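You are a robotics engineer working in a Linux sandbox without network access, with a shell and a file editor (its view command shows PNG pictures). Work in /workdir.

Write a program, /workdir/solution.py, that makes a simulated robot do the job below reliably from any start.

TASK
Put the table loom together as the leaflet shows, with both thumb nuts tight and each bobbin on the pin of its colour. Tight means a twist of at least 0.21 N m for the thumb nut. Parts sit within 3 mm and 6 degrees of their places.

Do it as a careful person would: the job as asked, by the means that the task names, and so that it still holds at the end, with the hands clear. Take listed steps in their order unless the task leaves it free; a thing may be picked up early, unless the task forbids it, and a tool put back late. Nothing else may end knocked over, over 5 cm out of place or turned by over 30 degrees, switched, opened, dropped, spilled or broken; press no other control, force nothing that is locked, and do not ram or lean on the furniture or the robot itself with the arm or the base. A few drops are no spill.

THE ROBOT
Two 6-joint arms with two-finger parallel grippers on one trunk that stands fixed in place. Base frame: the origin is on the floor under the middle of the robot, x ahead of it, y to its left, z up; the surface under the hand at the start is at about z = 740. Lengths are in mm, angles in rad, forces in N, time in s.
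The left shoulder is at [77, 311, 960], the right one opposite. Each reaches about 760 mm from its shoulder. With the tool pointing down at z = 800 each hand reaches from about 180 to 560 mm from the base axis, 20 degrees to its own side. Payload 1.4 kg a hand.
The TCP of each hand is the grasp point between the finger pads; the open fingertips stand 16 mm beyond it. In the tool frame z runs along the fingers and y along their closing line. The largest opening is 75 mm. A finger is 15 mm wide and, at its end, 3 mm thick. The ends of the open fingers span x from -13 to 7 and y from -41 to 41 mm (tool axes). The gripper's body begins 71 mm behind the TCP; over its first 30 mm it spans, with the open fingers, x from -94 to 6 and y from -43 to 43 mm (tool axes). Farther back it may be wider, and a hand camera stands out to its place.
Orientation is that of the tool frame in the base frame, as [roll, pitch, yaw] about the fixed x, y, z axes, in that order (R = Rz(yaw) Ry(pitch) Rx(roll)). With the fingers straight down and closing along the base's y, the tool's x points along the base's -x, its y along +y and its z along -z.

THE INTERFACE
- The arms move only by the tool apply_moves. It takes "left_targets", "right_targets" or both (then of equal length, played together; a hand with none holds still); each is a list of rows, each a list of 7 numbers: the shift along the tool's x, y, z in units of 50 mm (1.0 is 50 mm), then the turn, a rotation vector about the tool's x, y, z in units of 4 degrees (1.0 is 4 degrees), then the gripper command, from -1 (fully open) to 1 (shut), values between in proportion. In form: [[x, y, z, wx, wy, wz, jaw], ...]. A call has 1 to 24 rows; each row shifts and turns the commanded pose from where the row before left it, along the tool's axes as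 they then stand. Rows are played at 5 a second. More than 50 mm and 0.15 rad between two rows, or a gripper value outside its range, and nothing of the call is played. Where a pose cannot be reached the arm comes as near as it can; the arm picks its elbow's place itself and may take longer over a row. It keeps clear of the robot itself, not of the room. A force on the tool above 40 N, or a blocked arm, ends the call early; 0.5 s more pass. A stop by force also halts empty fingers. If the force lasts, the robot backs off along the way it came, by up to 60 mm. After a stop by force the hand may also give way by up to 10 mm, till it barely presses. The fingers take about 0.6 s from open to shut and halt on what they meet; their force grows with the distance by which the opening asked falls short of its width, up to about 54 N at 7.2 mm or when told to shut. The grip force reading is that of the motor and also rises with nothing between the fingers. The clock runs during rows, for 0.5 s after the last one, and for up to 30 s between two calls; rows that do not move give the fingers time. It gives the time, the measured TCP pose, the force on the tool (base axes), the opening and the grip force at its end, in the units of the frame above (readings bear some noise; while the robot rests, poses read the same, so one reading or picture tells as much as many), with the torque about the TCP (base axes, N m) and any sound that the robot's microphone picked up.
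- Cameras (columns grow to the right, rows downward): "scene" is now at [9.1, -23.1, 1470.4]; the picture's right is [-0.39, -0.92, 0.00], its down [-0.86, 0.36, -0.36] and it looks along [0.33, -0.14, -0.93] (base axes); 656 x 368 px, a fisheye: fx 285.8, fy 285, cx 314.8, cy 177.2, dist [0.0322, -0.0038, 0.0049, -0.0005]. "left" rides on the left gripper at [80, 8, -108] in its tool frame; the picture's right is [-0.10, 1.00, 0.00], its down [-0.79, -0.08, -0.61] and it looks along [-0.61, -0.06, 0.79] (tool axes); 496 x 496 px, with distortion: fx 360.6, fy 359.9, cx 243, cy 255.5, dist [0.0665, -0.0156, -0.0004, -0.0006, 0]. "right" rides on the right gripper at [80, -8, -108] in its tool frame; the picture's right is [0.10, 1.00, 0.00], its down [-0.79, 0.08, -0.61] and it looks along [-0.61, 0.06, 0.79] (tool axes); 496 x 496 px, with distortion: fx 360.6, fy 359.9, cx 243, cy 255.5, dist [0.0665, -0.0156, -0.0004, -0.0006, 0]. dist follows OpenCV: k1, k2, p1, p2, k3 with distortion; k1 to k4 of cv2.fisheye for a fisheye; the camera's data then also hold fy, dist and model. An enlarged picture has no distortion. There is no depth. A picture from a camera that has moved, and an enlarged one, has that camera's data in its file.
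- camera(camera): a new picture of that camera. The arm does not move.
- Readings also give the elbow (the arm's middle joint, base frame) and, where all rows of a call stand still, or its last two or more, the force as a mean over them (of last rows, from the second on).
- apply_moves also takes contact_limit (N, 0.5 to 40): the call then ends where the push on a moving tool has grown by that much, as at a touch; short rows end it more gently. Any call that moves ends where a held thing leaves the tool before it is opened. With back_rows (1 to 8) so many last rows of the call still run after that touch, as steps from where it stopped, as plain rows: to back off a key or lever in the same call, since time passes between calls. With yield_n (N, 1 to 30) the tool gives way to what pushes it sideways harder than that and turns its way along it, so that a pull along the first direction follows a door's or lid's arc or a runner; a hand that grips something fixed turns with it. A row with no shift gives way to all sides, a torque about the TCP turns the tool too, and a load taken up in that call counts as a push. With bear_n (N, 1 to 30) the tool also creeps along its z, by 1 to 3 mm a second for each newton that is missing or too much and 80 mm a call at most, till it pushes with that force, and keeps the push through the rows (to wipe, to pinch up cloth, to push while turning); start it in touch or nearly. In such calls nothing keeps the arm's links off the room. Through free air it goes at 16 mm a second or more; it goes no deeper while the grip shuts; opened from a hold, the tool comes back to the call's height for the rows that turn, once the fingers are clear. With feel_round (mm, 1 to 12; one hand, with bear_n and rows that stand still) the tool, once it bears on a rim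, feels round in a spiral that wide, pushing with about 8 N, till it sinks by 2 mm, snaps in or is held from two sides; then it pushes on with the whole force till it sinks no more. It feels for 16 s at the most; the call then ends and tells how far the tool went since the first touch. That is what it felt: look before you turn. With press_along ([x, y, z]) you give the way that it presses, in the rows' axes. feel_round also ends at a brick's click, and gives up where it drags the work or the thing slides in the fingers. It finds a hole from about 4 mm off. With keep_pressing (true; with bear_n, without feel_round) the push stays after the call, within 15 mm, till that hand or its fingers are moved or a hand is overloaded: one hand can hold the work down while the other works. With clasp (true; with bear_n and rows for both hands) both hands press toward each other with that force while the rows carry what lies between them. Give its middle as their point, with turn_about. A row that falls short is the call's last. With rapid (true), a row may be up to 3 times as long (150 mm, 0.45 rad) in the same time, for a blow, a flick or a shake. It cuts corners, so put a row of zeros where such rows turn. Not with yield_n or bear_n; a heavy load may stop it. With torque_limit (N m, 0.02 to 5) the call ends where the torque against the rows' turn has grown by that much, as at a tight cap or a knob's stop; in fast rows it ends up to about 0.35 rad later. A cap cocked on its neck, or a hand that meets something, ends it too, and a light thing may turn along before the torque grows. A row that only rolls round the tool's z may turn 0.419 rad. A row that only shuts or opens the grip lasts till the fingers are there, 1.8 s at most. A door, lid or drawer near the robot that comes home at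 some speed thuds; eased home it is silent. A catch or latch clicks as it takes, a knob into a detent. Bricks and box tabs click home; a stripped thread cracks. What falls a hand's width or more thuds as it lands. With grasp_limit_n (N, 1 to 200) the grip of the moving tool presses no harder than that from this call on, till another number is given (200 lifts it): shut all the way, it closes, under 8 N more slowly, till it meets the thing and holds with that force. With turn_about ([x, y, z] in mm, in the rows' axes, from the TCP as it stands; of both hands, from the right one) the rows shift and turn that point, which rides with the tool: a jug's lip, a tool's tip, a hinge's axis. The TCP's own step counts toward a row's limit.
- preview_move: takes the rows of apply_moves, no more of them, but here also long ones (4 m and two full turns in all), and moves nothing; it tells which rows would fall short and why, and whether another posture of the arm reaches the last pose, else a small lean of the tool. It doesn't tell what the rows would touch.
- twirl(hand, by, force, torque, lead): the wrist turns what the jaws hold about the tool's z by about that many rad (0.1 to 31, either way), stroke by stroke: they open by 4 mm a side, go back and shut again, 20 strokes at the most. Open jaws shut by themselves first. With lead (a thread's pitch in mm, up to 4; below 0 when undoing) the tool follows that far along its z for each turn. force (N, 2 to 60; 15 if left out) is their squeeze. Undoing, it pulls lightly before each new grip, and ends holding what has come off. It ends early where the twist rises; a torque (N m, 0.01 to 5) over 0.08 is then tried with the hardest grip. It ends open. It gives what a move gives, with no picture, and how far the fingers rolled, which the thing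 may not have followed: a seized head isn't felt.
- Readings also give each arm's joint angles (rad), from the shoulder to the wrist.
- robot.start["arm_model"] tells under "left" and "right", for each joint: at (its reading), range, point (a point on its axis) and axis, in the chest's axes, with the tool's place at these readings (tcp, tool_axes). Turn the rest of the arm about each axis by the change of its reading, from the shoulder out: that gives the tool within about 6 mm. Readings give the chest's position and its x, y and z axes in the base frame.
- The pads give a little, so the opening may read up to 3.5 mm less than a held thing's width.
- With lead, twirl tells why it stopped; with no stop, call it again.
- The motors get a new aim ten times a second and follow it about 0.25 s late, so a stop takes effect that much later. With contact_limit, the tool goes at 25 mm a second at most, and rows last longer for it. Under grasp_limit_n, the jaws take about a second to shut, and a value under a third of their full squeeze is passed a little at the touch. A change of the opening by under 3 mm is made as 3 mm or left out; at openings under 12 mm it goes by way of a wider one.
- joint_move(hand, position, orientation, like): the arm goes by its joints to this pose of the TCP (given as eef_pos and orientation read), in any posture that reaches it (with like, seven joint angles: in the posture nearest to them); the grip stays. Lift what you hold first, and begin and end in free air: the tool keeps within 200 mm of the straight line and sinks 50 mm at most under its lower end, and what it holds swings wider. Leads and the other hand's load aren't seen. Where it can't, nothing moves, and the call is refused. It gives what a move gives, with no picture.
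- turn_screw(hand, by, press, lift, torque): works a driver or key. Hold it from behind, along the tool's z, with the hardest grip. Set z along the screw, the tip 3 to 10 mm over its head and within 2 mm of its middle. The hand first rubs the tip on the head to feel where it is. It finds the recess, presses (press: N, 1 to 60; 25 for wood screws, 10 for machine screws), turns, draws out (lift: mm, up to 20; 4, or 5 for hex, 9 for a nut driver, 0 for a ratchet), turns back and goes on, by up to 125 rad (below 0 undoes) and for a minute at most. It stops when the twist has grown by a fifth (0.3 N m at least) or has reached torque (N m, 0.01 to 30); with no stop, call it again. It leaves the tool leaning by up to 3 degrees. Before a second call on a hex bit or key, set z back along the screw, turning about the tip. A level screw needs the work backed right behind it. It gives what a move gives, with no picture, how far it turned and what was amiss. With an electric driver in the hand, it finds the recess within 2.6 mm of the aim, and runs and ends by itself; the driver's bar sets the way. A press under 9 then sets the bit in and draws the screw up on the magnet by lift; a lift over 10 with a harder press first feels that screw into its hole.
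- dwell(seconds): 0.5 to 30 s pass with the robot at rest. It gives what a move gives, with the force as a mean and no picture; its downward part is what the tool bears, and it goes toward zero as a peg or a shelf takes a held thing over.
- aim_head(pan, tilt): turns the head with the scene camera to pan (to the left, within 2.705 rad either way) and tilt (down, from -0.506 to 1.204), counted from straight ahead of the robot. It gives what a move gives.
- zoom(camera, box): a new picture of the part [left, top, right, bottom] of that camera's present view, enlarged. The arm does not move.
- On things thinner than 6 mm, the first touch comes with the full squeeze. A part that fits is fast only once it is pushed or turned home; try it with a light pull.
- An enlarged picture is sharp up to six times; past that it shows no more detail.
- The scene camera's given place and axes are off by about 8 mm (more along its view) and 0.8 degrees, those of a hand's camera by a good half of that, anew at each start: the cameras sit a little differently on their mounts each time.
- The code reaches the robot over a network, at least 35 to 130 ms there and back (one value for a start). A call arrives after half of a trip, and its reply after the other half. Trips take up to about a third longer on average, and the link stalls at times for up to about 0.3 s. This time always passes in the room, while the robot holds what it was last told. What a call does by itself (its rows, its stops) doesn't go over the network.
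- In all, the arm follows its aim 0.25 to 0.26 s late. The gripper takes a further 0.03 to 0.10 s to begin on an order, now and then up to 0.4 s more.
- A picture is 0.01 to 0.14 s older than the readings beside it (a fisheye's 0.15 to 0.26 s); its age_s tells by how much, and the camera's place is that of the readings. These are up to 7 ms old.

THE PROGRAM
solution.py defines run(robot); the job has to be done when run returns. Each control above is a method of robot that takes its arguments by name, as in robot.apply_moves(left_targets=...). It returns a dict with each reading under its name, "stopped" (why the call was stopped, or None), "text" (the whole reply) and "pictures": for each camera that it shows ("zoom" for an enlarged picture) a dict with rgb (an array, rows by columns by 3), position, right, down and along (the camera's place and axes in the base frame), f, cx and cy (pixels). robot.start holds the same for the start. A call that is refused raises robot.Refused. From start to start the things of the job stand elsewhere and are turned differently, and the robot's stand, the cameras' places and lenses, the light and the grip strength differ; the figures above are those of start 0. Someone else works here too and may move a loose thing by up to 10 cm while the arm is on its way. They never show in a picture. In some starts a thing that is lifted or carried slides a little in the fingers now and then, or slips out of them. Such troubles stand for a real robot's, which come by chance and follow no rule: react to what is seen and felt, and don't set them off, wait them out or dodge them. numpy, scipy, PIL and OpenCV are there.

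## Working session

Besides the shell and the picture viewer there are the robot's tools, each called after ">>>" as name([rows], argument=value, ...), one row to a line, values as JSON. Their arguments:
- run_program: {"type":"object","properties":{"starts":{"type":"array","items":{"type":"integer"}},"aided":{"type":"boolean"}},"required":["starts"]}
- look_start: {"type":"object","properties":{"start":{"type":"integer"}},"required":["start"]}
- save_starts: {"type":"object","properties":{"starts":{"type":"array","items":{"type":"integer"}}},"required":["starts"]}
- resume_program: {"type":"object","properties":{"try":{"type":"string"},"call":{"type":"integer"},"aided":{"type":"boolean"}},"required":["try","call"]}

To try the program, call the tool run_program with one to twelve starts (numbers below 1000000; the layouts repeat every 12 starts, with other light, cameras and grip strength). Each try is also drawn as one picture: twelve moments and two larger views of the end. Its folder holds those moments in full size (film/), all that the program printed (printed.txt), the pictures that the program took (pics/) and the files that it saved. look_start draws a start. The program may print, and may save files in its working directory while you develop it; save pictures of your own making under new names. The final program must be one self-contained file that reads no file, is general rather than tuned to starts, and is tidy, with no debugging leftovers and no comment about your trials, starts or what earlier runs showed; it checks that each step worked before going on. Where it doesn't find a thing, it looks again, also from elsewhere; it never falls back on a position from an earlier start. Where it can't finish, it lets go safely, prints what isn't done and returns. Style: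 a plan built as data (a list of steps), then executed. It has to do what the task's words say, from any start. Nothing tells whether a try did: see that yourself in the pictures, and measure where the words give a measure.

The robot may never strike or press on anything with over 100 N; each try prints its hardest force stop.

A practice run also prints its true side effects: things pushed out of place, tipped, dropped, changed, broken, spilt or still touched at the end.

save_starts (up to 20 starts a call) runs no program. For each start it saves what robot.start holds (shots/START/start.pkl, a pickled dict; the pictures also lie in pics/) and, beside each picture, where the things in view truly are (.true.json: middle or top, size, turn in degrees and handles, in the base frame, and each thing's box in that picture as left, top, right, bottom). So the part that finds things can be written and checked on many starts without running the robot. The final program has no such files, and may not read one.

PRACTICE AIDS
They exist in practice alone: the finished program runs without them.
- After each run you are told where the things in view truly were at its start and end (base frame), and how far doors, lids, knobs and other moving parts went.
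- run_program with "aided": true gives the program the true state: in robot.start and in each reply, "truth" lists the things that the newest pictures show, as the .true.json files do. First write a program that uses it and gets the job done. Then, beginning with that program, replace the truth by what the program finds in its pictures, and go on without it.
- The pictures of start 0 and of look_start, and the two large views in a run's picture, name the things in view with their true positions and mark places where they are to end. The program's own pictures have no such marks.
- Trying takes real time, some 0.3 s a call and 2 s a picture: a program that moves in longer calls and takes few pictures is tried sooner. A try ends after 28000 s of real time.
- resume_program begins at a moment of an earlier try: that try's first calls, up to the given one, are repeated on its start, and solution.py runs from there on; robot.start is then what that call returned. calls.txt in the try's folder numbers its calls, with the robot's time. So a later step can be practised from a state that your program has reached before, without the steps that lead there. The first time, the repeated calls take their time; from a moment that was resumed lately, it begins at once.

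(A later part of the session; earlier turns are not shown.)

```bash
cd /workdir && cat src/30_vision* src/35_search*
```

```text
# ---------------------------------------------------------------------------
# Vision: fit the shapes' edges to the edges in pictures
# ---------------------------------------------------------------------------

class Node:
    """A frame in the world's tree: a thing, a hand or a camera."""

    def __init__(self, name, local, shape=None, parent=None, cov=None, margin=0.0):
        self.name, self.local, self.shape, self.parent, self.cov = name, local, shape, parent, cov
        self.margin, self.anchor = margin, local

    @property
    def world(self):
        return self.local if self.parent is None else self.parent.world @ self.local

    @property
    def at(self):
        return self.world[:3, 3]

    def rides_on(self, other):
        return self is other or (self.parent is not None and self.parent.rides_on(other))

    def attach(self, parent):
        world = self.world
        self.parent = parent
        self.anchor = self.local = world if parent is None else inv(parent.world) @ world


class Picture:
    """An enlarged picture (it has no distortion) and the node of the camera that took it."""
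    BINS = 8

    def __init__(self, data, camera):
        self.camera = camera
        self.rgb = np.asarray(data['rgb'])
        self.f, self.centre = data['f'], np.array([data['cx'], data['cy']])
        self.size = np.array(self.rgb.shape[1::-1])
        self.tone = cv2.GaussianBlur(np.log(self.rgb.astype(np.float32) + 40), (0, 0), 0.7)
        self.maps = {}

    def project(self, points):
        """Pixels and camera coordinates of points in the world."""
        c = apply(inv(self.camera.world), points)
        return self.centre + self.f * c[..., :2] / np.maximum(c[..., 2:], 1e-3), c

    def rays(self, pixels):
        flat_ = (np.asarray(pixels, float) - self.centre) / self.f
        return unit(np.concatenate([flat_, np.ones_like(flat_[..., :1])], -1)) @ self.camera.world[:3, :3].T

    def inside(self, pixels, border=2):
        return ((pixels > border) & (pixels < self.size - 1 - border)).all(-1)

    def shows(self, node):
        c = apply(inv(self.camera.world), apply(node.world, node.shape.middle))
        edge = np.abs(self.centre + self.f * c[:2] / max(c[2], 1) - self.size / 2) - self.size / 2
        return c[2] > -node.shape.radius and (edge * max(c[2], 1) / self.f).max() < 1.3 * node.shape.radius

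    def cut(self, node, margin):
        """The part of the picture round a thing."""
        pixels = self.project(apply(node.world, node.shape.corners))[0]
        low = np.clip(pixels.min(0) - margin, 0, self.size - 20).astype(int)
        high = np.clip(pixels.max(0) + margin, low + 20, self.size).astype(int)
        cx, cy = self.centre - low
        return Picture(dict(rgb=self.rgb[low[1]:high[1], low[0]:high[0]], f=self.f, cx=cx, cy=cy), self.camera)

    def sample(self, image, pixels):
        grid = pixels.astype(np.float32).reshape(len(pixels), -1, 2)
        return cv2.remap(image, grid, None, cv2.INTER_LINEAR, borderMode=cv2.BORDER_REPLICATE).reshape(
            *pixels.shape[:-1], -1)

    def nearness(self, width):
        """For each direction of an edge, how near each pixel is to such an edge."""
        if 'distance' not in self.maps:
            smooth = cv2.GaussianBlur(self.tone, (0, 0), 0.8)
            gx, gy = (cv2.Sobel(smooth, cv2.CV_32F, *d) / 8 for d in ((1, 0), (0, 1)))
            floor = max(0.012, 2.5 * np.median(np.hypot(gx, gy).max(2)))
            angle = np.arctan2(2 * (gx * gy).sum(2), (gx * gx - gy * gy).sum(2)) / 2
            ridge = cv2.Canny((gx * 8000).astype(np.int16), (gy * 8000).astype(np.int16),
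                              8000 * floor, 16000 * floor, L2gradient=True) > 0
            self.maps['distance'] = np.array([
                cv2.distanceTransform(np.uint8(~(ridge & (np.abs(wrap(angle - a, np.pi)) < 0.33))), cv2.DIST_L2, 3)
                for a in np.arange(self.BINS) * np.pi / self.BINS])
        if width not in self.maps:
            near = np.exp(-0.5 * (np.minimum(self.maps['distance'], 99) / width) ** 2)
            self.maps[width] = near - 0.6 * np.array([cv2.blur(n, (int(20 + 6 * width),) * 2) for n in near])
        return self.maps[width]


class Probes:
    """The visible edge points of one thing in one picture."""
    PIXEL_NOISE, SHAPE_NOISE = 0.9, 0.6

    def __init__(self, picture, node, blockers, pitch=5.0):
        self.picture, self.node = picture, node
        eye, world = picture.camera.at, node.world
        points, tangents, dark, weight = node.shape.outline(apply(inv(world), eye))
        there = apply(world, points)
        pixels, c = picture.project(there)
        ahead = picture.project(apply(world, points + tangents * Shape.SPACING))[0] - pixels
        length = np.linalg.norm(ahead, axis=1)
        keep = picture.inside(pixels, 4) & (c[:, 2] > 20) & (length * c[:, 2] > 0.12 * picture.f * Shape.SPACING)
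        run = np.cumsum(np.minimum(length * keep, pitch)) // pitch
        keep &= np.diff(run, prepend=-1) > 0
        for other in blockers:
            if keep.any() and other is not node:
                back = inv(other.world)
                keep[keep] = ~other.shape.hides(apply(back, eye), apply(back, there[keep]), other.margin - 0.3)
        if keep.any():
            keep[keep] = ~node.shape.hides(apply(inv(world), eye), points[keep], -0.3)
        self.points, self.weight = points[keep], weight[keep, 0]
        self.noise = np.hypot(self.PIXEL_NOISE, self.SHAPE_NOISE * picture.f / c[keep, 2])
        self.along = unit(ahead[keep])
        self.normal = self.along[:, ::-1] * (-1, 1)
        self.bins = np.round(np.arctan2(*self.normal.T[::-1]) / np.pi * Picture.BINS).astype(int) % Picture.BINS
        darker = picture.project(apply(world, points[keep] + dark[keep] * 0.1))[0] - pixels[keep]
        self.sign = -np.sign(np.round((darker * self.normal).sum(1), 6))
        self.peaks = self.strength = self.miss = None

    def __len__(self):
        return len(self.points)

    def pixels(self):
        return self.picture.project(apply(self.node.world, self.points))[0]

    def slopes(self, free):
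        """The points' pixels, and how they move with a nudge of each free node."""
        there = apply(self.node.world, self.points)
        pixels, c = self.picture.project(there)
        axes = self.picture.camera.world[:3, :3].T
        by_point = (axes[:2] - (c[:, :2] / c[:, 2:])[:, :, None] * axes[2]) * (self.picture.f / c[:, 2])[:, None, None]
        slopes = np.zeros((len(c), 2, 6 * len(free)))
        for i, node in enumerate(free):
            share = int(self.node.rides_on(node)) - int(self.picture.camera.rides_on(node))
            if share:
                frame = np.eye(3) if node.parent is None else node.parent.world[:3, :3]
                slopes[..., 6 * i:6 * i + 3] = share * by_point @ frame
                slopes[..., 6 * i + 3:6 * i + 6] = share * np.cross((there - node.at)[:, None], by_point) @ frame
        return pixels, slopes

    def measure(self, reach):
        """Find the picture's edges across each point, within reach pixels."""
        self.origin = self.pixels()
        steps = np.arange(-reach - 1, reach + 1.01, 0.5)
        grid = (self.origin[:, None, None] + steps[:, None, None] * self.normal[:, None, None]
                + np.arange(-2, 3)[:, None] * self.along[:, None, None])
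        strips = self.picture.sample(self.picture.tone, grid)
        change = (strips[:, 2:] - strips[:, :-2]).mean(2)
        size = np.linalg.norm(change, axis=2)
        size[self.sign[:, None] * change.sum(2) < 0] *= 0.1
        left, mid, right = size[:, :-2], size[:, 1:-1], size[:, 2:]
        top = (mid >= left) & (mid > right) & (mid > 0.022) & (mid > 1.8 * np.quantile(size, 0.25, axis=1)[:, None])
        place = steps[2:-2] + 0.25 * (left - right) / np.minimum(left - 2 * mid + right, -1e-9)
        strength = np.where(top, mid, 0)
        order = np.argsort(-strength, axis=1)[:, :4]
        self.peaks = np.take_along_axis(np.where(top, place, 99), order, 1)
        self.strength = np.take_along_axis(strength, order, 1)

    def pull(self, pixels, width):
        """Each point's offset to its likeliest edge, and the trust in it."""
        offset = self.peaks - ((pixels - self.origin) * self.normal).sum(1)[:, None]
        merit = self.strength / (self.strength + 0.06) / (1 + (offset / width) ** 2) ** 2
        best = merit.argmax(1)[:, None]
        self.miss = np.take_along_axis(offset, best, 1)[:, 0]
        return self.miss, np.take_along_axis(merit, best, 1)[:, 0] * self.weight


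class Fit:
    """Moves the free nodes, held by their covariances, till the things' edges lie on those in the pictures."""

    def __init__(self, pictures, things, free, blockers):
        self.pictures, self.things, self.free, self.blockers = pictures, things, free, blockers
        self.prior = [node.local for node in free]
        self.cov = np.zeros((6 * len(free),) * 2)
        for i, node in enumerate(free):
            self.cov[6 * i:6 * i + 6, 6 * i:6 * i + 6] = node.cov
        self.stiffness = np.linalg.inv(self.cov)
        self.probes, self.posterior = [], self.cov
        self.random = np.random.default_rng(0)

    def place(self, locals_):
        for node, local in zip(self.free, locals_):
            node.local = local

    def move(self, step):
        self.place([nudge(node.local, s) for node, s in zip(self.free, step.reshape(-1, 6))])

    def strain(self):
        return np.concatenate([gap(prior, node.local) for prior, node in zip(self.prior, self.free)])

    def probe(self, pitch=5.0):
        found = (Probes(p, node, self.blockers, pitch) for p in self.pictures for node in self.things)
        self.probes = [p for p in found if len(p)]

    def search(self, count, lead):
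        """Draw poses of the leading nodes, narrow in on those near many edges, and return the best few."""
        self.probe(9.0)
        if not self.probes:
            return [np.zeros(len(self.cov))]
        root = np.linalg.cholesky(self.cov)[:, :6 * lead]
        size = root.shape[1]
        thin = max(1, round(sum(map(len, self.probes)) / 260))
        sets = []
        for p in self.probes:
            pixels, slopes = p.slopes(self.free)
            sets.append((p.picture, pixels[::thin], slopes[::thin] @ root, p.bins[::thin], p.weight[::thin] * thin))
        moves = np.vstack([s[2].reshape(-1, size) for s in sets])
        gains, modes = np.linalg.eigh(moves.T @ moves / len(moves))
        gains = np.sqrt(np.maximum(gains, 1e-9))

        def score(draws, width):
            total = -0.7 * (draws ** 2).sum(1)
            for picture, pixels, slopes, bins, weight in sets:
                at = (slopes.reshape(-1, size) @ draws.T).reshape(len(pixels), 2, -1) + pixels[..., None] + 0.5
                u, v = (at[:, k].astype(np.int32).clip(0, picture.size[k] - 1) for k in (0, 1))
                total += weight @ picture.nearness(width)[bins[:, None], v, u]
            return total

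        def distinct(draws, scores, apart, most):
            chosen, open_ = [], np.ones(len(draws), bool)
            seen = draws @ modes * gains
            while open_.any() and len(chosen) < most:
                chosen.append(np.where(open_, scores, -np.inf).argmax())
                open_ &= np.linalg.norm(seen - seen[chosen[-1]], axis=1) > apart
            return draws[chosen]

        widths = [w for w in (12, 8, 5, 3.5, 2.5, 1.7, 1.2) if w < max(gains.max() / 2, 2.6)]
        draws = self.random.normal(size=(4000 if gains.max() > 6 else 1200, size)) * 1.2
        draws[0] = 0
        for width in widths + widths[-1:]:
            kept = distinct(draws, score(draws, width), 0.8 * width, 24)
            jitter = self.random.normal(size=(len(kept), 50, size)) * np.minimum(0.55, 0.55 * width / gains) @ modes.T
            jitter *= self.random.uniform(0.2, 1.3, (len(kept), 50, 1))
            jitter[:, 0] = 0
            draws = (kept[:, None] + jitter).reshape(-1, size)
        return list(distinct(draws, score(draws, widths[-1]), 2.5, count) @ root.T)

    def refine(self, stages=((7, 2.5), (4, 1.2), (3, 0.7))):
        for reach, width in stages:
            self.probe()
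            for p in self.probes:
                p.measure(reach)
            for _ in range(4):
                normal, pull = self.stiffness.copy(), -self.stiffness @ self.strain()
                self.merit = -0.5 * self.strain() @ self.stiffness @ self.strain()
                for p in self.probes:
                    pixels, slopes = p.slopes(self.free)
                    rows = np.einsum('nk,nkj->nj', p.normal, slopes)
                    offset, trust = p.pull(pixels, width)
                    normal += rows.T @ (rows * (trust / p.noise ** 2)[:, None])
                    pull += rows.T @ (offset * trust / p.noise ** 2)
                    self.merit += trust.sum()
                self.move(np.linalg.solve(normal, pull))
        self.posterior = np.linalg.inv(normal)
        return self.merit

    def run(self, count=3, lead=1):
        tried = []
        for step in self.search(count, lead):
            self.place(self.prior)
            self.move(step)
            tried.append((self.refine(((6, 2.0), (3, 1.0))), [node.local for node in self.free]))
        self.place(max(tried, key=lambda t: t[0])[1])
        self.refine(((4, 1.0), (3, 0.7)))
        return self

    def support(self, *nodes):
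        """The share of some things' visible edge points that lie on an edge, and their number."""
        own = [p for p in self.probes if p.node in nodes]
        total = sum(p.weight.sum() for p in own)
        return (sum(p.weight[np.abs(p.miss) < 0.85 * p.noise].sum() for p in own) / total if total else 0.0), total

    def cov_of(self, node):
        i = 6 * self.free.index(node)
        return self.posterior[i:i + 6, i:i + 6]


# ---------------------------------------------------------------------------
# Searching a picture for a thing whose place is not known
# ---------------------------------------------------------------------------

WORKPLACE = ((240.0, 740.0), (-560.0, 560.0))


def floor_under(spots, things):
    """The height of the table, a tray or the board at each of some places (x, y)."""
    heights = np.full(len(spots), TABLE_Z)
    for thing in things:
        if thing.name in FLOORS:
            own = apply(inv(thing.world), np.c_[spots, heights])[:, :2]
            heights[(np.abs(own) < thing.shape.high[:2]).all(1)] = TABLE_Z + FLOORS[thing.name]
    return heights


def rests(shape, turns):
    """Poses in which a shape rests with its middle over the origin, from turns in degrees."""
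    for turn in turns:
        r = rot(np.multiply(turn, DEG))
        yield pose(np.r_[-(r @ shape.middle)[:2], -(shape.corners @ r[2]).min()], r)


def unexplained(picture, things):
    """A mask of the pixels that no known part covers."""
    mask = np.ones(picture.size[::-1], np.uint8)
    for thing in things:
        if thing.name not in FLOORS:
            for corners in thing.shape.pieces:
                pixels, c = picture.project(apply(thing.world, corners))
                if c[:, 2].min() > 20:
                    cv2.fillConvexPoly(mask, cv2.convexHull(np.int32(pixels.clip(-1e4, 1e4))), 0)
    return cv2.erode(mask, np.ones((5, 5), np.uint8))


def scan(picture, shape, rest, period, things, count):
    """The likeliest poses of a shape that rests in one way anywhere on the workplace; period is that of its yaw."""
    step = np.clip(shape.radius / 17, 2.5, 9)
    spots = np.stack(np.meshgrid(*(np.arange(*ends, step) for ends in WORKPLACE)), -1).reshape(-1, 2)
    spots = np.c_[spots, floor_under(spots, things)]
    pixels, c = picture.project(spots)
    seen = picture.inside(pixels) & (c[:, 2] > 100)
    spots, scale = spots[seen], picture.f / np.median(c[seen, 2])
    near = picture.nearness(round(0.55 * step * scale)) * unexplained(picture, things)
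    reach = np.linalg.norm(apply(rest, shape.corners)[:, :2], axis=1).max()
    yaws = np.linspace(0, period, 1 + int(period * reach / step), endpoint=False)
    scores = np.zeros((len(yaws), len(spots)), np.float32)
    cells = np.unique((spots[:, :2] - spots[:, :2].min(0)) // 190, axis=0, return_inverse=True)[1].ravel()
    for cell in (np.flatnonzero(cells == i) for i in range(cells.max() + 1)):
        centre = spots[cell].mean(0)
        shifts = np.float32((spots[cell] - centre) @ picture.camera.world[:3, :3]).T
        for i, yaw in enumerate(yaws):
            p = Probes(picture, Node('', flat(*centre, yaw) @ rest, shape), [], scale * max(3, shape.radius / 8))
            c = np.float32(picture.project(apply(p.node.world, p.points))[1]).T[:, :, None] + shifts[:, None]
            u, v = ((c[k] / c[2] * picture.f + float(picture.centre[k] + 0.5)).astype(np.int32)
                    .clip(0, picture.size[k] - 1) for k in (0, 1))
            scores[i, cell] = p.weight @ near[p.bins[:, None], v, u] / np.sqrt(p.weight.sum() + 5)
    found = []
    for _ in range(count):
        i, j = np.unravel_index(scores.argmax(), scores.shape)
        found.append(flat(*spots[j], yaws[i]) @ rest)
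        alike = np.abs(wrap(yaws - yaws[i], period + 1e-9)) * reach < 4 * step
        scores[np.ix_(alike, np.linalg.norm(spots - spots[j], axis=1) < 3 * step)] = 0
    return found
```

```bash
cd /workdir && cat src/40_kin* src/45_grips*
```

```text
# ---------------------------------------------------------------------------
# The arm's geometry
# ---------------------------------------------------------------------------

JOINTS = [0, 1, 3, 4, 5, 6]
FINGER_EDGE, FINGER_TIP = 6.3, 15.5


def finger_shape(side):
    """A finger, with its pad in the plane y = 0."""
    s = Shape()
    end, tip, knee, heel = ((FINGER_EDGE, side * y, z) for y, z in ((0, 15.5), (2.6, 15.5), (7.4, -11.2), (21.5, -45)))
    pad = [(-5.9, 0, 15.5), (-27.2, side * 0.5, -10), (-42.3, side * 1.5, -28)]
    s.line(tip, knee, EX, dark=-side * EY)
    s.line(knee, heel, EX, dark=-side * EY)
    s.line(end, tip, EX, dark=-EZ, weight=3, trim=0.7)
    s.line(end, pad[0], -side * EY, dark=-EZ)
    s.line(pad[0], pad[1], -side * EY, dark=EX, weight=0.5)
    s.line(pad[1], pad[2], -side * EY, dark=EX, weight=0.5)
    waist = (FINGER_EDGE, side * 0.6, -11.2)
    s.solid([end, tip, knee, waist, *pad[:2], (-5.9, side * 2.6, 15.5), (-27.2, side * 5, -10)])
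    s.solid([knee, heel, waist, *pad[1:], (-42.3, side * 10, -28),
             *itertools.product((FINGER_EDGE, -60), (side * 3, side * 25), (-62,))])
    return s.finish()


def palm_shape():
    s = Shape()
    s.block((-94, 6), (-46, 46), (-88, -64))
    s.block((0, 12), (-60, 60), (-88, -57))
    s.lathe((-44, 0, 0), EZ, [(-200, 30), (-88, 30)], bare=(0,))
    return s.finish()


def limb_shape(length):
    s = Shape()
    s.lathe((0, 0, 0), EX, [(-35, 45), (length + 35, 45)], bare=(0,))
    return s.finish()


def finger_points():
    """Points on the surface of the finger on the +y side, with its pad in the plane y = 0."""
    points = []
    for z, far, inner, outer in ((FINGER_TIP, -6, 0, 2.6), (10, -10.5, 0, 3.6), (4, -15.5, 0, 4.7), (-3, -21.5, 0, 5.9),
                                 (-11, -28, 0.5, 7.4), (-20, -36, 1, 11), (-29, -43, 1.5, 15), (-38, -54, 2, 18.5),
                                 (-47, -72, 2.5, 22), (-54, -94, 3, 24), (-63, -94, 3, 25)):
        for x in np.linspace(far, FINGER_EDGE, 2 + int((FINGER_EDGE - far) // (7 if z > -30 else 12))):
            points += [(x, inner, z), (x, outer, z)]
    return np.array(points)


def palm_balls(side):
    """Balls (centre and radius) that cover the gripper's body, the camera and its stalk."""
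    balls = [(x, y, -76, 12) for x in np.linspace(-84, -4, 6) for y in np.linspace(-46, 46, 7)
             if x in (-84, -4) or abs(y) == 46 or y == 0]
    balls += [(-44, 0, z, 31) for z in (-110, -135, -160, -185)]
    balls += [(x, side * 8 * (x + 44) / 134, -120, 7) for x in range(-10, 80, 9)]
    balls += [(88, side * 8, -118, 19)]
    return np.array(balls, float)


class Linkage:
    """One arm as its motors read it: a turret, three joints in one plane, a sideways wrist and a roll."""

    def __init__(self, model, chest):
        self.rest = np.array(model['at'])[JOINTS]
        self.limits = np.array(model['range'])[JOINTS]
        self.points = apply(chest, np.array(model['point'])[JOINTS])
        self.axes = unit(np.array(model['axis'])[JOINTS] @ chest[:3, :3].T)
        self.tool = chest @ pose(model['tcp'], Rotation.from_matrix(np.array(model['tool_axes']).T).as_matrix())
        p, a = self.points, self.axes
        wrist = p[4] + a[4] * ((p[5] - p[4]) @ a[4])
        self.wrist = apply(inv(self.tool), wrist)
        out = unit(np.cross(a[1], EZ))
        self.shoulder = np.array([(p[1] - p[0]) @ out, p[1][2]])
        links = np.array([p[2] - p[1], p[3] - p[2], wrist - p[3]])
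        self.lengths = np.hypot(links @ out, links[:, 2])
        self.senses = np.sign([a[0][2], 1, 1, 1, a[4] @ out, a[5] @ self.tool[:3, 2]])
        self.zero = self.rest - self.angles(self.tool[None])[0][0] * self.senses

    def forward(self, q, stretch=(0, 0, 0)):
        """The tool's pose, the joints' places and their axes."""
        m, points, axes = np.eye(4), [], []
        for i, (p, a) in enumerate(zip(self.points, self.axes)):
            if 2 <= i <= 4:
                m = shifted(m, stretch[i - 2] * unit(apply(m, p) - points[-1]))
            points.append(apply(m, p))
            axes.append(m[:3, :3] @ a)
            r = rot(a * (q[i] - self.rest[i]))
            m = m @ pose(p - r @ p, r)
        return m @ self.tool, np.array(points), np.array(axes)

    def angles(self, tools):
        """For many tool poses: geometric joint angles, reach to spare, and balls that cover the arm."""
        x, z = tools[:, :3, 0], tools[:, :3, 2]
        wrist = tools[:, :3, 3] + tools[:, :3, :3] @ self.wrist
        out = unit((wrist - self.points[0]) * (1, 1, 0))
        normal = np.cross(EZ, out)
        sideways = (z * normal).sum(1)
        link = unit(z - sideways[:, None] * normal)
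        hinge = np.cross(link, normal)
        upper, fore, short = self.lengths
        end = wrist - short * link
        u, v = ((end - self.points[0]) * out).sum(1) - self.shoulder[0], self.shoulder[1] - end[:, 2]
        span = np.hypot(u, v)
        bend = np.arccos(np.clip((span ** 2 - upper ** 2 - fore ** 2) / (2 * upper * fore), -1, 1))
        dip = np.arctan2(v, u) - np.arctan2(fore * np.sin(bend), upper + fore * np.cos(bend))
        pitch = np.arctan2(-link[:, 2], (link * out).sum(1))
        angles = np.stack([np.arctan2(out[:, 1], out[:, 0]), dip, bend, pitch - dip - bend,
                           np.arcsin(np.clip(sideways, -1, 1)),
                           np.arctan2((np.cross(-hinge, x) * z).sum(1), (-hinge * x).sum(1))], 1)
        back = -np.cos(dip + bend)[:, None] * out + np.sin(dip + bend)[:, None] * EZ
        balls = [(wrist + 50 * hinge, 38), (end, 45)] + [(end + d * back, 40) for d in (50, 100, 150, 200, 250)]
        return angles, upper + fore - span, np.stack([np.c_[c, np.full(len(c), r)] for c, r in balls], 1)

    def inverse(self, tools):
        angles, spare, balls = self.angles(tools)
        return self.zero + angles * self.senses, spare, balls

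    def within(self, q):
        """Joint angles kept off their ends, and the elbow off its straight place."""
        low = self.limits[:, 0] + 0.02
        low[2] = self.zero[2] + 0.27
        return np.clip(q, low, self.limits[:, 1] - 0.02)


class Calibration:
    """Where the tool truly is at given joint readings: a Kalman filter on the arm's errors, fed by pictures."""
    OFFSETS, SAG, STRETCH, BASE, TOOL, DRIFT, SLACK = np.split(np.arange(36), [6, 9, 12, 18, 24, 30])
    SPREAD = np.r_[[0.015] * 3, [0.03] * 3, [0.006] * 3, [1.5] * 3, [5] * 3, [0.8 * DEG] * 3, [1] * 3, [0.6 * DEG] * 3,
                   [0.8] * 3, [0.15 * DEG] * 3, 0.002, [0.0007] * 5]

    def __init__(self, link):
        self.link = link
        self.state, self.cov = np.zeros(36), np.diag(self.SPREAD ** 2)
        self.state[self.SAG] = 0.005
        self.sense = np.zeros(6)    # the way that each joint last went, from -1 to 1

    def predict(self, q):
        """The tool's true pose, and how it moves with the errors (the first six: with the joints)."""
        x = self.state
        tool, points, axes = self.link.forward(q)
        masses = np.array([points[2], points[3], apply(tool, (-44, 0, -120))])
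        load = np.array([-np.cross(masses[i - 1:] - points[i], EZ).sum(0) @ axes[i] for i in (1, 2, 3)])
        load /= (900, 550, 190)
        true = q + x[self.OFFSETS] + x[self.SLACK] * self.sense + np.r_[0, x[self.SAG] * load, 0, 0]
        tool, points, axes = self.link.forward(true, x[self.STRETCH])
        at, frame, none = tool[:3, 3], tool[:3, :3], np.zeros((3, 3))
        joints = np.vstack([np.cross(axes, at - points).T, axes.T])
        links = unit(np.diff(points[1:5], axis=0)).T
        slopes = np.hstack([joints, joints[:, 1:4] * load, np.vstack([links, none]),
                            np.block([[np.eye(3), -skew(at - points[0])], [none, np.eye(3)]]),
                            np.block([[frame, none], [none, frame]]), np.eye(6), joints * self.sense])
        return nudge(tool, slopes[:, 12:30] @ x[12:30]), slopes

    def inverse(self, tools):
        """For many true tool poses: joint readings, reach to spare, room to the joints' ends, and the arm's balls."""
        x, centre = self.state, self.link.points[0]
        base = shifted(turned(np.eye(4), centre, x[self.BASE][3:]), x[self.BASE][:3])
        q, spare, balls = self.link.inverse(inv(base) @ tools @ inv(nudge(np.eye(4), x[self.TOOL])))
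        q -= x[self.OFFSETS]
        balls[..., :3] = apply(base, balls[..., :3])
        return q, spare, np.minimum(q - self.link.limits[:, 0], self.link.limits[:, 1] - q).min(1), balls

    def aim(self, goal):
        """The joint readings at which the tool truly has a pose, or comes nearest to it."""
        q = self.link.within(self.inverse(goal[None])[0][0])
        scale = np.r_[1, 1, 1, 60, 60, 60]
        for _ in range(8):
            tool, slopes = self.predict(q)
            miss, slopes = gap(tool, goal) * scale, slopes[:, :6] * scale[:, None]
            if np.abs(miss).max() < 0.02:
                break
            free = np.ones(6, bool)
            for _ in range(2):
                step = np.linalg.solve((slopes * free).T @ (slopes * free) + 5 * np.eye(6), (slopes * free).T @ miss)
                free &= np.abs(self.link.within(q + step) - q) > 0.5 * np.abs(step) - 1e-9
            q = self.link.within(q + step.clip(-0.2, 0.2))
        return q

    def moved(self, change):
        """What holds only for one place fades as the joints move."""
        keep = np.ones(36)
        keep[self.DRIFT] = 0.95 * np.exp(-np.linalg.norm(change) / 0.8)
        self.state *= keep
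        self.cov = self.cov * np.outer(keep, keep) + np.diag((1 - keep ** 2) * self.SPREAD ** 2)

    def doubt(self, q):
        slopes = self.predict(q)[1]
        return slopes @ self.cov @ slopes.T + spread(0.1, 0.03)

    def learn(self, q, seen, cov):
        """Take over a pose and its covariance that a fit has made of the predicted ones."""
        tool, slopes = self.predict(q)
        gain = self.cov @ slopes.T @ np.linalg.inv(self.doubt(q))
        self.cov = self.cov - gain @ (self.doubt(q) - cov) @ gain.T
        self.state = self.state + gain @ gap(tool, seen)


# ---------------------------------------------------------------------------
# Ways to hold each kind of part
# ---------------------------------------------------------------------------

DOWN = np.diag([-1.0, 1.0, -1.0])
PAD_MIDDLE = np.array([-2.0, 0.0, 5.0])
PAD_POINTS = np.array([(x, 0, z) for z in np.arange(14.0, -10, -2.5) for x in np.arange(5, 0.83 * z - 18, -2.5)])
FINGER_POINTS = finger_points()


def tools_apply(tools, points):
    """Points of the tool, for each of many tool poses."""
    return points @ tools[:, :3, :3].transpose(0, 2, 1) + tools[:, None, :3, 3]


def spins(count, axis=EZ):
    return [pose(r=rot(axis * a)) for a in np.arange(count) * 2 * np.pi / count]


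class Kind:
    """A kind of part: its shape and weight, the turns that leave it alike, and its grips as tool poses in its frame.

    Each pinch is a turn (degrees) that takes y to its closing line, a width, and places for the pads' middle,
    with a price for each.
    """

    def __init__(self, shape, weight, alike, pinches):
        self.shape, self.weight, self.alike = SHAPES[shape], weight, np.array(alike)
        grips, widths, prices = [], [], []
        for (turn, width, places), lean in itertools.product(pinches, np.arange(-90, 91, 7.5) * DEG):
            turn = rot(np.multiply(turn, DEG))
            frame = turn @ rot(-EY * lean) @ DOWN
            for x, z, price in places:
                grips.append(pose(turn @ (x, 0, z) - frame @ PAD_MIDDLE, frame))
                widths.append(width)
                prices.append(price)
        grips, widths = np.array(grips), np.array(widths, float)
        across = grips[:, None, :3, 1] * widths[:, None, None] / 2
        pads, fingers = tools_apply(grips, PAD_POINTS), tools_apply(grips, FINGER_POINTS[::2] * (1, 0, 1))
        palm = palm_balls(0)
        touch = np.min([(self.distance(pads + side * (across - unit(across))) < 0).sum(1) for side in (-1, 1)], 0)
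        room = np.min([self.distance(fingers + side * (across + 2 * unit(across))).min(1) for side in (-1, 1)], 0)
        keep = (touch >= 8) & (room > 0.3) & ((self.distance(tools_apply(grips, palm[:, :3])) - palm[:, 3]).min(1) > 6)
        self.grips, self.widths, self.prices = grips[keep], widths[keep], (prices + 14 / np.maximum(touch, 1))[keep]
        spans = (np.linspace(a, b, 2 + int((b - a) // 14)) for a, b in zip(self.shape.low, self.shape.high))
        grid = np.array(list(itertools.product(*spans)))
        self.points = np.vstack([grid[self.shape.distance(grid) < 5], self.shape.corners[::5]])

    def distance(self, points):
        return self.shape.distance(points.reshape(-1, 3)).reshape(points.shape[:-1])


def places(xs, zs, price=0.0, per_mm=0.0):
    return [(x, z, price + per_mm * abs(x)) for x in xs for z in zs]


def kinds():
    square = (0, 0, 0)
    barrel = places((-45, -20, 0, 20), (0, 4), per_mm=0.015)
    plank = (places((-38, -20, 0, 20), (66, 74), per_mm=0.015) + places((-76, -60), (52,), per_mm=0.02)
             + places((-77,), (70,), per_mm=0.02))
    return {
        'side': Kind('side', 1.45, spins(2), [(square, 16, plank)]),
        'heddle': Kind('heddle', 0.55, spins(2), [(square, 10, places((-52, -40, -20, 0), (109,), per_mm=0.01)
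                                                   + places((-55,), (80, 95), 0.8))]),
        'warp roller': Kind('roller', 0.7, [a @ b for a in spins(2) for b in spins(45, EX)],
                            [(square, 32.6, barrel), (square, 23.4, places((-94, -91, 91, 94), (0, 2.5, 5), 1.0))]),
        'kilim roller': Kind('roller', 0.7, spins(2), [((roll, 0, 0), 32.6, barrel) for roll in range(-40, 41, 10)]),
        'rail': Kind('rail', 0.22, spins(2),
                     [(square, 18, places((-76, -60, -45, -22, 0), (12, 13.5, 15), per_mm=0.015))]),
        'nut': Kind('nut', 0.1, spins(72), [(square, 28.4, places((0,), (15, 16.5)) + places((-3, -6), (15,), per_mm=0.1))]),
        'bobbin': Kind('bobbin', 0.15, spins(36), [(square, 27.5, places((0,), (26, 33)))]),
        'comb': Kind('comb', 0.15, spins(2), [(square, 12, places((-13, 0), (28,)))]
                     + [((0, 0, bearing), 19, places((0,), (66, 76), 0.6)) for bearing in range(0, 180, 15)])}


def way_out(tools):
    """The steepest way by which open fingers slip off what is between them."""
    closing = tools[..., :3, 1]
    return unit(EZ - closing[..., 2:] * closing)


def clearance(balls, things, limit=40.0):
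    """The least distance from the table and from things, for each row of balls (centre and radius)."""
    centres, radii = balls[..., :3].reshape(-1, 3), balls[..., 3].ravel()
    least = np.minimum(centres[:, 2] - TABLE_Z - radii, limit)
    for thing in things:
        own = apply(inv(thing.world), centres)
        near = np.maximum(thing.shape.low - own, own - thing.shape.high).max(1) - radii < least
        if near.any():
            least[near] = np.minimum(least[near], thing.shape.distance(own[near]) - radii[near])
    return least.reshape(balls.shape[:-1]).min(-1)
```

```bash
cd /workdir && cat src/50_arm* src/60_bench*
```

```text
# ---------------------------------------------------------------------------
# One arm: moving its true pose, by rows of apply_moves
# ---------------------------------------------------------------------------

OPEN = 75.0


def camera_pose(picture):
    axes = np.array([picture['right'], picture['down'], picture['along']]).T
    return pose(picture['position'], Rotation.from_matrix(axes).as_matrix())


def between(a, b, step, turn):
    """Poses on the straight way from a to b, without a."""
    way = gap(a, b)
    count = max(1, int(np.ceil(max(np.linalg.norm(way[:3]) / step, np.linalg.norm(way[3:]) / turn))))
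    return [nudge(a, way * i / count) for i in range(1, count + 1)]


class Arm:
    STIFFNESS = np.array([80, 80, 80, 10, 10, 10]) * 1000.0             # N mm for each rad that a joint gives
    FRICTION = np.array([0.002, 0.007, 0.005, 0.005, 0.003, 0.003])     # how far each joint trails its command
    RUN_IN = np.array([0.009, 0.012, 0.012, 0.015, 0.012, 0.012])       # the way that it needs to trail steadily

    def __init__(self, robot, name):
        self.robot, self.name = robot, name
        self.side = 1 if name == 'left' else -1
        start = robot.start
        self.link = Linkage(start['arm_model'][name], pose(start['chest position'], np.array(start['chest axes']).T))
        self.calibration = Calibration(self.link)
        self.hand = Node(name, np.eye(4), palm_shape(), margin=2)
        self.fingers = [Node('finger', np.eye(4), finger_shape(side), self.hand, margin=1.3) for side in (-1, 1)]
        self.limbs = [Node('limb', np.eye(4), limb_shape(length), margin=5) for length in self.link.lengths]
        self.q = self.held = self.stopped = None
        self.parked = False
        self.read(start)
        self.command, self.aim, self.opening = self.reading, self.q, self.width
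        self.bias, self.trail = np.zeros(6), np.zeros(6)
        self.lens = start['pictures'][name]
        self.camera = Node('camera', inv(self.reading) @ camera_pose(self.lens), parent=self.hand)

    @property
    def body(self):
        return [self.hand, *self.fingers, *self.limbs]

    def read(self, reply):
        self.reading = pose(reply[self.name + '_eef_pos'],
                            Rotation.from_euler('xyz', reply[self.name + '_orientation']).as_matrix())
        q = np.array(reply[self.name + '_joint angles'])[JOINTS]
        if self.q is not None:
            self.calibration.moved(q - self.q)
        self.q, self.width, self.stopped = q, reply[self.name + '_width'], reply.get('stopped')
        self.force, self.torque = np.array(reply[self.name + '_force']), np.array(reply[self.name + '_torque'])
        self.hand.local = self.calibration.predict(q)[0]
        for finger, side in zip(self.fingers, (-1, 1)):
            finger.local = pose((0, side * self.width / 2, 0))
        joints = self.link.forward(q)[1]
        for limb, a, b in zip(self.limbs, joints[1:], joints[2:]):
            along, across = unit(b - a), unit(np.cross(b - a, b - joints[0] + EZ))
            limb.local = pose(a, np.array([along, across, np.cross(along, across)]).T)

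    @property
    def aimed(self):
        """The true pose that the arm was last sent to."""
        return self.calibration.predict(self.aim)[0]

    def give(self, q, push):
        """How far the joints give under the held part's weight and a push (force, and torque about the TCP)."""
        tool, points, axes = self.link.forward(q)
        torques = np.cross(axes, tool[:3, 3] - points) @ push[:3] + axes @ push[3:]
        if self.held:
            centre = apply(tool @ self.held.local, self.held.shape.middle)
            torques += np.cross(axes, centre - points)[:, 2] * self.held.kind.weight
        return torques / self.STIFFNESS

    def play(self, path, opening=None, pushes=0.0, steady=False, **options):
        """Go through joint angles, with one opening and push for all or one for each. False if the arm was stopped.

        The commands lead each joint by its friction; with steady, that lead stays as it is.
        """
        openings = np.broadcast_to(self.opening if opening is None else opening, len(path))
        targets, last = [], self.command
        for q, width, push in zip(path, openings, np.broadcast_to(pushes, (len(path), 6))):
            for sense in () if steady else (self.trail, self.calibration.sense):
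                sense[:] = np.clip(sense + (q - self.aim) / 0.002, -1, 1)
            target = nudge(self.link.forward(q + self.trail * self.FRICTION + self.give(q, push))[0], self.bias)
            target = target if distance(last, target) > 0.2 else last
            targets += [(m, width) for m in between(last, target, 49, 0.148)]
            last, self.aim = target, q
        self.opening, self.parked = openings[-1], False
        for first in range(0, len(targets), 24):
            rows, passed = [], []
            for target, width in targets[first:first + 24]:
                step = inv(self.command) @ target
                rows.append([*(step[:3, 3] / 50), *(rotvec(step[:3, :3]) / (4 * DEG)), 1 - 2 * width / OPEN])
                passed += between(self.command, target, 1, 0.004)
                self.command = target
            self.read(self.robot.apply_moves(**{self.name + '_targets': np.round(rows, 7).tolist()}, **options))
            if self.stopped:
                nearest = min(passed, key=lambda m: distance(m, self.reading))
                self.command, self.aim = self.reading if 'measured' in self.stopped else nearest, self.q
                log(f'  STOPPED {self.name}: {self.stopped} F {self.force}')  #DEV
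                return False
        return True

    def take_up_lag(self):
        """From here on, lead the commands by what the tool now falls short. False if that is too much for free air."""
        lag = gap(self.link.forward(self.q)[0], self.link.forward(self.aim)[0])
        log('    lag', dg(lag), 'bias', dg(self.bias), 'trail', self.trail)  #DEV
        free = np.linalg.norm(self.bias[:3] + lag[:3]) < 14
        self.bias, self.aim = self.bias + free * lag, self.q
        return free

    def relax(self, openings):
        """Stay where the arm is without pushing, while the fingers go through some openings."""
        self.trail[:] = 0
        return self.play([self.q] * len(openings), openings, steady=True)

    def line(self, *goals, step=25.0, turn=0.1):
        """Joint angles along straight ways through true poses."""
        ends = (self.aimed, *goals)
        return [self.calibration.aim(m) for a, b in zip(ends, ends[1:]) for m in between(a, b, step, turn)]

    def descent(self, goal, up, top, bottom=0.0):
        """Joint angles straight down to a pose, each joint coming from one side so that it trails steadily."""
        aim = self.calibration.aim
        side = np.sign(aim(shifted(goal, 10 * up)) - aim(goal) - 0.002 * self.trail + 1e-9)
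        shares = np.linspace(1, 0, 4 + int((top - bottom) // 14)) ** 1.4
        path = np.array([aim(shifted(goal, up * (bottom + (top - bottom) * share))) for share in shares])
        extra = side * np.maximum(self.RUN_IN - side * (path[0] - path[2]), 0)
        path[:2] += np.outer((1, 0.4), extra)
        return [path[0], *path, path[-1]]

    def balls(self, tools, widths, slack=0.0):
        """For many tool poses: reach to spare, room to the joints' ends, and balls that cover hand and arm."""
        _, spare, room, arm = self.calibration.inverse(tools)
        reach = np.broadcast_to(widths, len(tools))[:, None] / 2 + slack * (FINGER_POINTS[:, 1] > 0)
        fingers = [tools_apply(tools, (FINGER_POINTS + reach[..., None] * EY) * (1, side, 1)) for side in (-1, 1)]
        palm = palm_balls(self.side)
        centres = np.concatenate([*fingers, tools_apply(tools, palm[:, :3]), arm[..., :3]], 1)
        radii = np.r_[np.zeros(len(FINGER_POINTS) * 2), palm[:, 3] + 3, arm[0, :, 3] + 3]
        return spare, room, np.concatenate([centres, np.broadcast_to(radii[:, None], (*centres.shape[:2], 1))], 2)

    def clearances(self, tools, width, things):
        """For many tool poses: how far the hand, the arm and what they hold are from things."""
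        balls = self.balls(tools, width)[2]
        if self.held:
            carried = tools_apply(tools @ self.held.local, self.held.kind.points)
            balls = np.concatenate([balls, np.pad(carried, ((0, 0), (0, 0), (0, 1)))], 1)
        return clearance(balls, things)

    def free_height(self, goal, up, width, things, least):
        """How far over a pose the hand and what it holds are well clear of everything."""
        heights = np.arange(least, 160.0, 4)
        free = self.clearances(np.array([shifted(goal, h * up) for h in heights]), width, things) > 11
        return heights[free.argmax()]

    def prices(self, tools, widths, slack, things, rise):
        """How awkward each tool pose is to work at and to rise from; infinite where it cannot be done."""
        higher, leaving = tools.copy(), tools.copy()
        higher[:, 2, 3] += rise
        leaving[:, :3, 3] += 16 * way_out(tools)
        spare, room = np.min([self.calibration.inverse(t)[1:3] for t in (tools, higher)], 0)
        clear = np.where((spare > 7) & (room > 0.07) & (np.abs(tools[:, 2, 1]) < 0.8) & (tools[:, 2, 2] < 0.2), 8.0, 0)
        for poses in (tools, leaving):
            able = np.flatnonzero(clear > 0.4)
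            for some in np.array_split(able, 1 + len(able) // 300) if len(able) else ():
                balls = self.balls(poses[some], widths[some], slack)[2]
                clear[some] = np.minimum(clear[some], clearance(balls, things, 8.0))
        price = sum(most * np.exp(-np.maximum(margin, 0) / scale)
                    for most, margin, scale in ((4, spare, 14), (3, room, 0.12), (3, clear, 1.5)))
        return np.where(clear > 0.4, price + 0.6 * (1 + tools[:, 2, 2]), np.inf)

    def lifted(self, tool, level):
        """A pose raised to a level, and drawn toward the shoulder where that is out of reach."""
        tool = raised(tool, max(0, level - tool[2, 3]))
        back = unit((self.link.points[0] - tool[:3, 3]) * (1, 1, 0))
        for _ in range(40):
            if self.calibration.inverse(tool[None])[1][0] > 9:
                break
            tool = shifted(tool, 4 * back)
        return tool

    def route(self, goal, things, width):
        """Joint angles that go up, over and down to a true pose, as low as is safe; None if there is no way."""
        start, best = self.aimed, (8.0, None)
        room = min(0.03, self.calibration.inverse(start[None])[2][0] - 0.03)
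        for level in np.arange(min(start[2, 3], goal[2, 3]), 1100, 12):
            ups = [self.lifted(m, level) for m in (start, goal)]
            a, b = self.calibration.inverse(np.array(ups))[0]
            count = 1 + int(max(np.linalg.norm(gap(*ups)[:3]) / 15, np.abs(a - b).max() / 0.05))
            tools = np.array([self.link.forward(q)[0] for q in np.linspace(a, b, count + 1)])
            clear = self.clearances(tools, width, things).min()
            if self.calibration.inverse(tools)[2].min() > room and clear > best[0] + 1:
                best = (clear, ups)
                if clear > 24:
                    break
        if best[1] is None:
            return None
        up, over = best[1]
        a, b = self.calibration.aim(up), self.calibration.aim(over)
        count = 1 + int(max(np.linalg.norm(gap(up, over)[:3]) / 38, np.abs(a - b).max() / 0.11,
                            np.linalg.norm(gap(up, over)[3:]) / 0.13))
        down = [self.calibration.aim(m) for m in between(over, goal, 22, 0.1)]
        return self.line(up, step=35) + [a] + list(np.linspace(a, b, count + 1)[1:]) + [b] + down


# ---------------------------------------------------------------------------
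# The bench: where everything is, kept up by pictures
# ---------------------------------------------------------------------------

RESTING = spread((0.6, 0.6, 0.2), (0.15, 0.15, 0.5))
HELD = spread((1.0, 0.3, 1.0), (0.7, 1.5, 0.7))


def fisheye_pixel(picture, point):
    c = apply(inv(camera_pose(picture)), point)
    angle = np.arctan2(np.hypot(*c[:2]), c[2])
    bent = angle * (1 + np.dot(picture['dist'][:4], angle ** np.array([2, 4, 6, 8])))
    return (picture['cx'], picture['cy']) + bent * unit(c[:2]) * (picture['f'], picture['fy'])


class Bench:
    def __init__(self, robot):
        self.robot = robot
        self.kinds = kinds()
        self.arms = [Arm(robot, name) for name in ('left', 'right')]
        self.things, self.fences = [], []
        self.board = self.fisheye = self.head = None

    def other(self, arm):
        return self.arms[arm is self.arms[0]]

    def blockers(self):
        return self.things + [node for arm in self.arms for node in arm.body]

    def obstacles(self, *but):
        return [thing for thing in self.things if thing not in but] + self.fences

    def raise_head(self):
        self.robot.aim_head(pan=0.0, tilt=0.95)
        self.fisheye = self.robot.camera(camera='scene')['pictures']['scene']

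    def zoom(self, camera, lens, middle, half):
        size = np.array(lens['rgb'].shape[1::-1])
        u, v = np.clip(middle, half, size - half).round().astype(int).tolist()
        return self.robot.zoom(camera=camera, box=[u - half, v - half, u + half, v + half])['pictures']['zoom']

    def panorama(self):
        """One sharp picture of the table before the robot, put together from enlarged ones of the head's camera."""
        f, half = 5.2 * self.fisheye['f'], 58
        eye = inv(camera_pose(self.fisheye))
        corners = apply(eye, list(itertools.product(*WORKPLACE, (TABLE_Z, TABLE_Z + 60))))
        corners = f * corners[:, :2] / corners[:, 2:]
        centre, size = -corners.min(0), np.ptp(corners, axis=0).astype(int)
        total, weights = np.zeros((size[1], size[0], 3), np.float32), np.zeros((size[1], size[0], 1), np.float32)
        for x, y in itertools.product((625, 345), (-480, -165, 165, 480)):
            data = self.zoom('scene', self.fisheye, fisheye_pixel(self.fisheye, (x, y * (x + 900) / 1525, TABLE_Z)), half)
            scale, rgb = f / data['f'], np.float32(data['rgb'])
            warp = np.c_[scale * np.eye(2), centre - scale * np.array([data['cx'], data['cy']])]
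            ramps = [np.minimum(np.arange(n), np.arange(n)[::-1]) ** 4.0 for n in rgb.shape[:2]]
            weight = cv2.warpAffine(np.float32(np.outer(*ramps)), warp, tuple(size))[..., None]
            total += weight * cv2.warpAffine(rgb, warp, tuple(size), flags=cv2.INTER_CUBIC)
            weights += weight
        if self.head is None:
            self.head = Node('head', camera_pose(data), cov=spread(8, 0.8))
        rgb = np.uint8((total / np.maximum(weights, 1e-6)).clip(0, 255))
        cv2.imwrite(f"pano_{_T['calls']}.png", rgb[..., ::-1]); pickle.dump(dict(f=f, cx=centre[0], cy=centre[1], cam=camera_pose(data), truth=self.robot.last.get('truth')), open(f"pano_{_T['calls']}.pkl", 'wb'))  #DEV
        return Picture(dict(rgb=rgb, f=f, cx=centre[0], cy=centre[1]), self.head)

    def shoot(self, arm, point=None, span=150.0):
        """A picture by a hand's camera: all that it sees, or enlarged round a point."""
        size = np.array(arm.lens['rgb'].shape[1::-1])
        middle, half = size / 2, int(size.min()) // 2
        if point is not None:
            c = apply(inv(arm.camera.world), point)
            middle = (arm.lens['cx'], arm.lens['cy']) + arm.lens['f'] * c[:2] / max(c[2], 1)
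            half = min(half, int(arm.lens['f'] * span / np.linalg.norm(c)))
        return Picture(self.zoom(arm.name, arm.lens, middle, half), arm.camera)

    def find_mount(self, arm):
        """Measure where a hand's camera sits, from its own fingers."""
        arm.camera.cov = spread(3.5, 0.5)
        fit = Fit([self.shoot(arm)], arm.fingers, [arm.camera], arm.fingers).run()
        show(fit, f'mount {arm.name} {fit.support(*arm.fingers)[0]:.2f}')  #DEV
        return fit.support(*arm.fingers)[0] > 0.6

    def look(self, arm, focus=None, doubt=None, watched=False):
        """Fit the hand, and a part that it holds or is near, to new pictures; returns the part's support."""
        arms, pictures = [arm], [self.shoot(arm)]
        if watched and self.other(arm).parked:
            arms.append(self.other(arm))
            pictures.append(self.shoot(arms[1], apply(focus.world, focus.shape.middle) - 25 * EZ))
        for each in arms:
            each.hand.cov = each.calibration.doubt(each.q)
        lead = [arm.hand]
        rest = [thing for thing in self.things if thing is not focus and any(p.shows(thing) for p in pictures)]
        for thing in rest:
            thing.local = thing.anchor
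        if focus:
            lead.append(focus)
            usual, focus.cov = focus.cov, focus.cov if doubt is None else doubt
        fit = Fit(pictures, lead[1:] + rest, lead + [a.hand for a in arms[1:]] + rest, self.blockers())
        fit.run(lead=len(lead))
        for each in arms:
            each.calibration.learn(each.q, each.hand.local, fit.cov_of(each.hand))
        show(fit, f'look {arm.name} hand {dg(fit.strain()[:6])} rest {np.round(fit.support(*rest), 2)}' + (f' {focus.name} {dg(fit.strain()[6:12])} {np.round(fit.support(focus), 2)}' if focus else ''))  #DEV
        if focus:
            focus.cov, focus.anchor = usual, focus.local
            return fit.support(focus)[0]
        return fit.support(*rest)[0]
```

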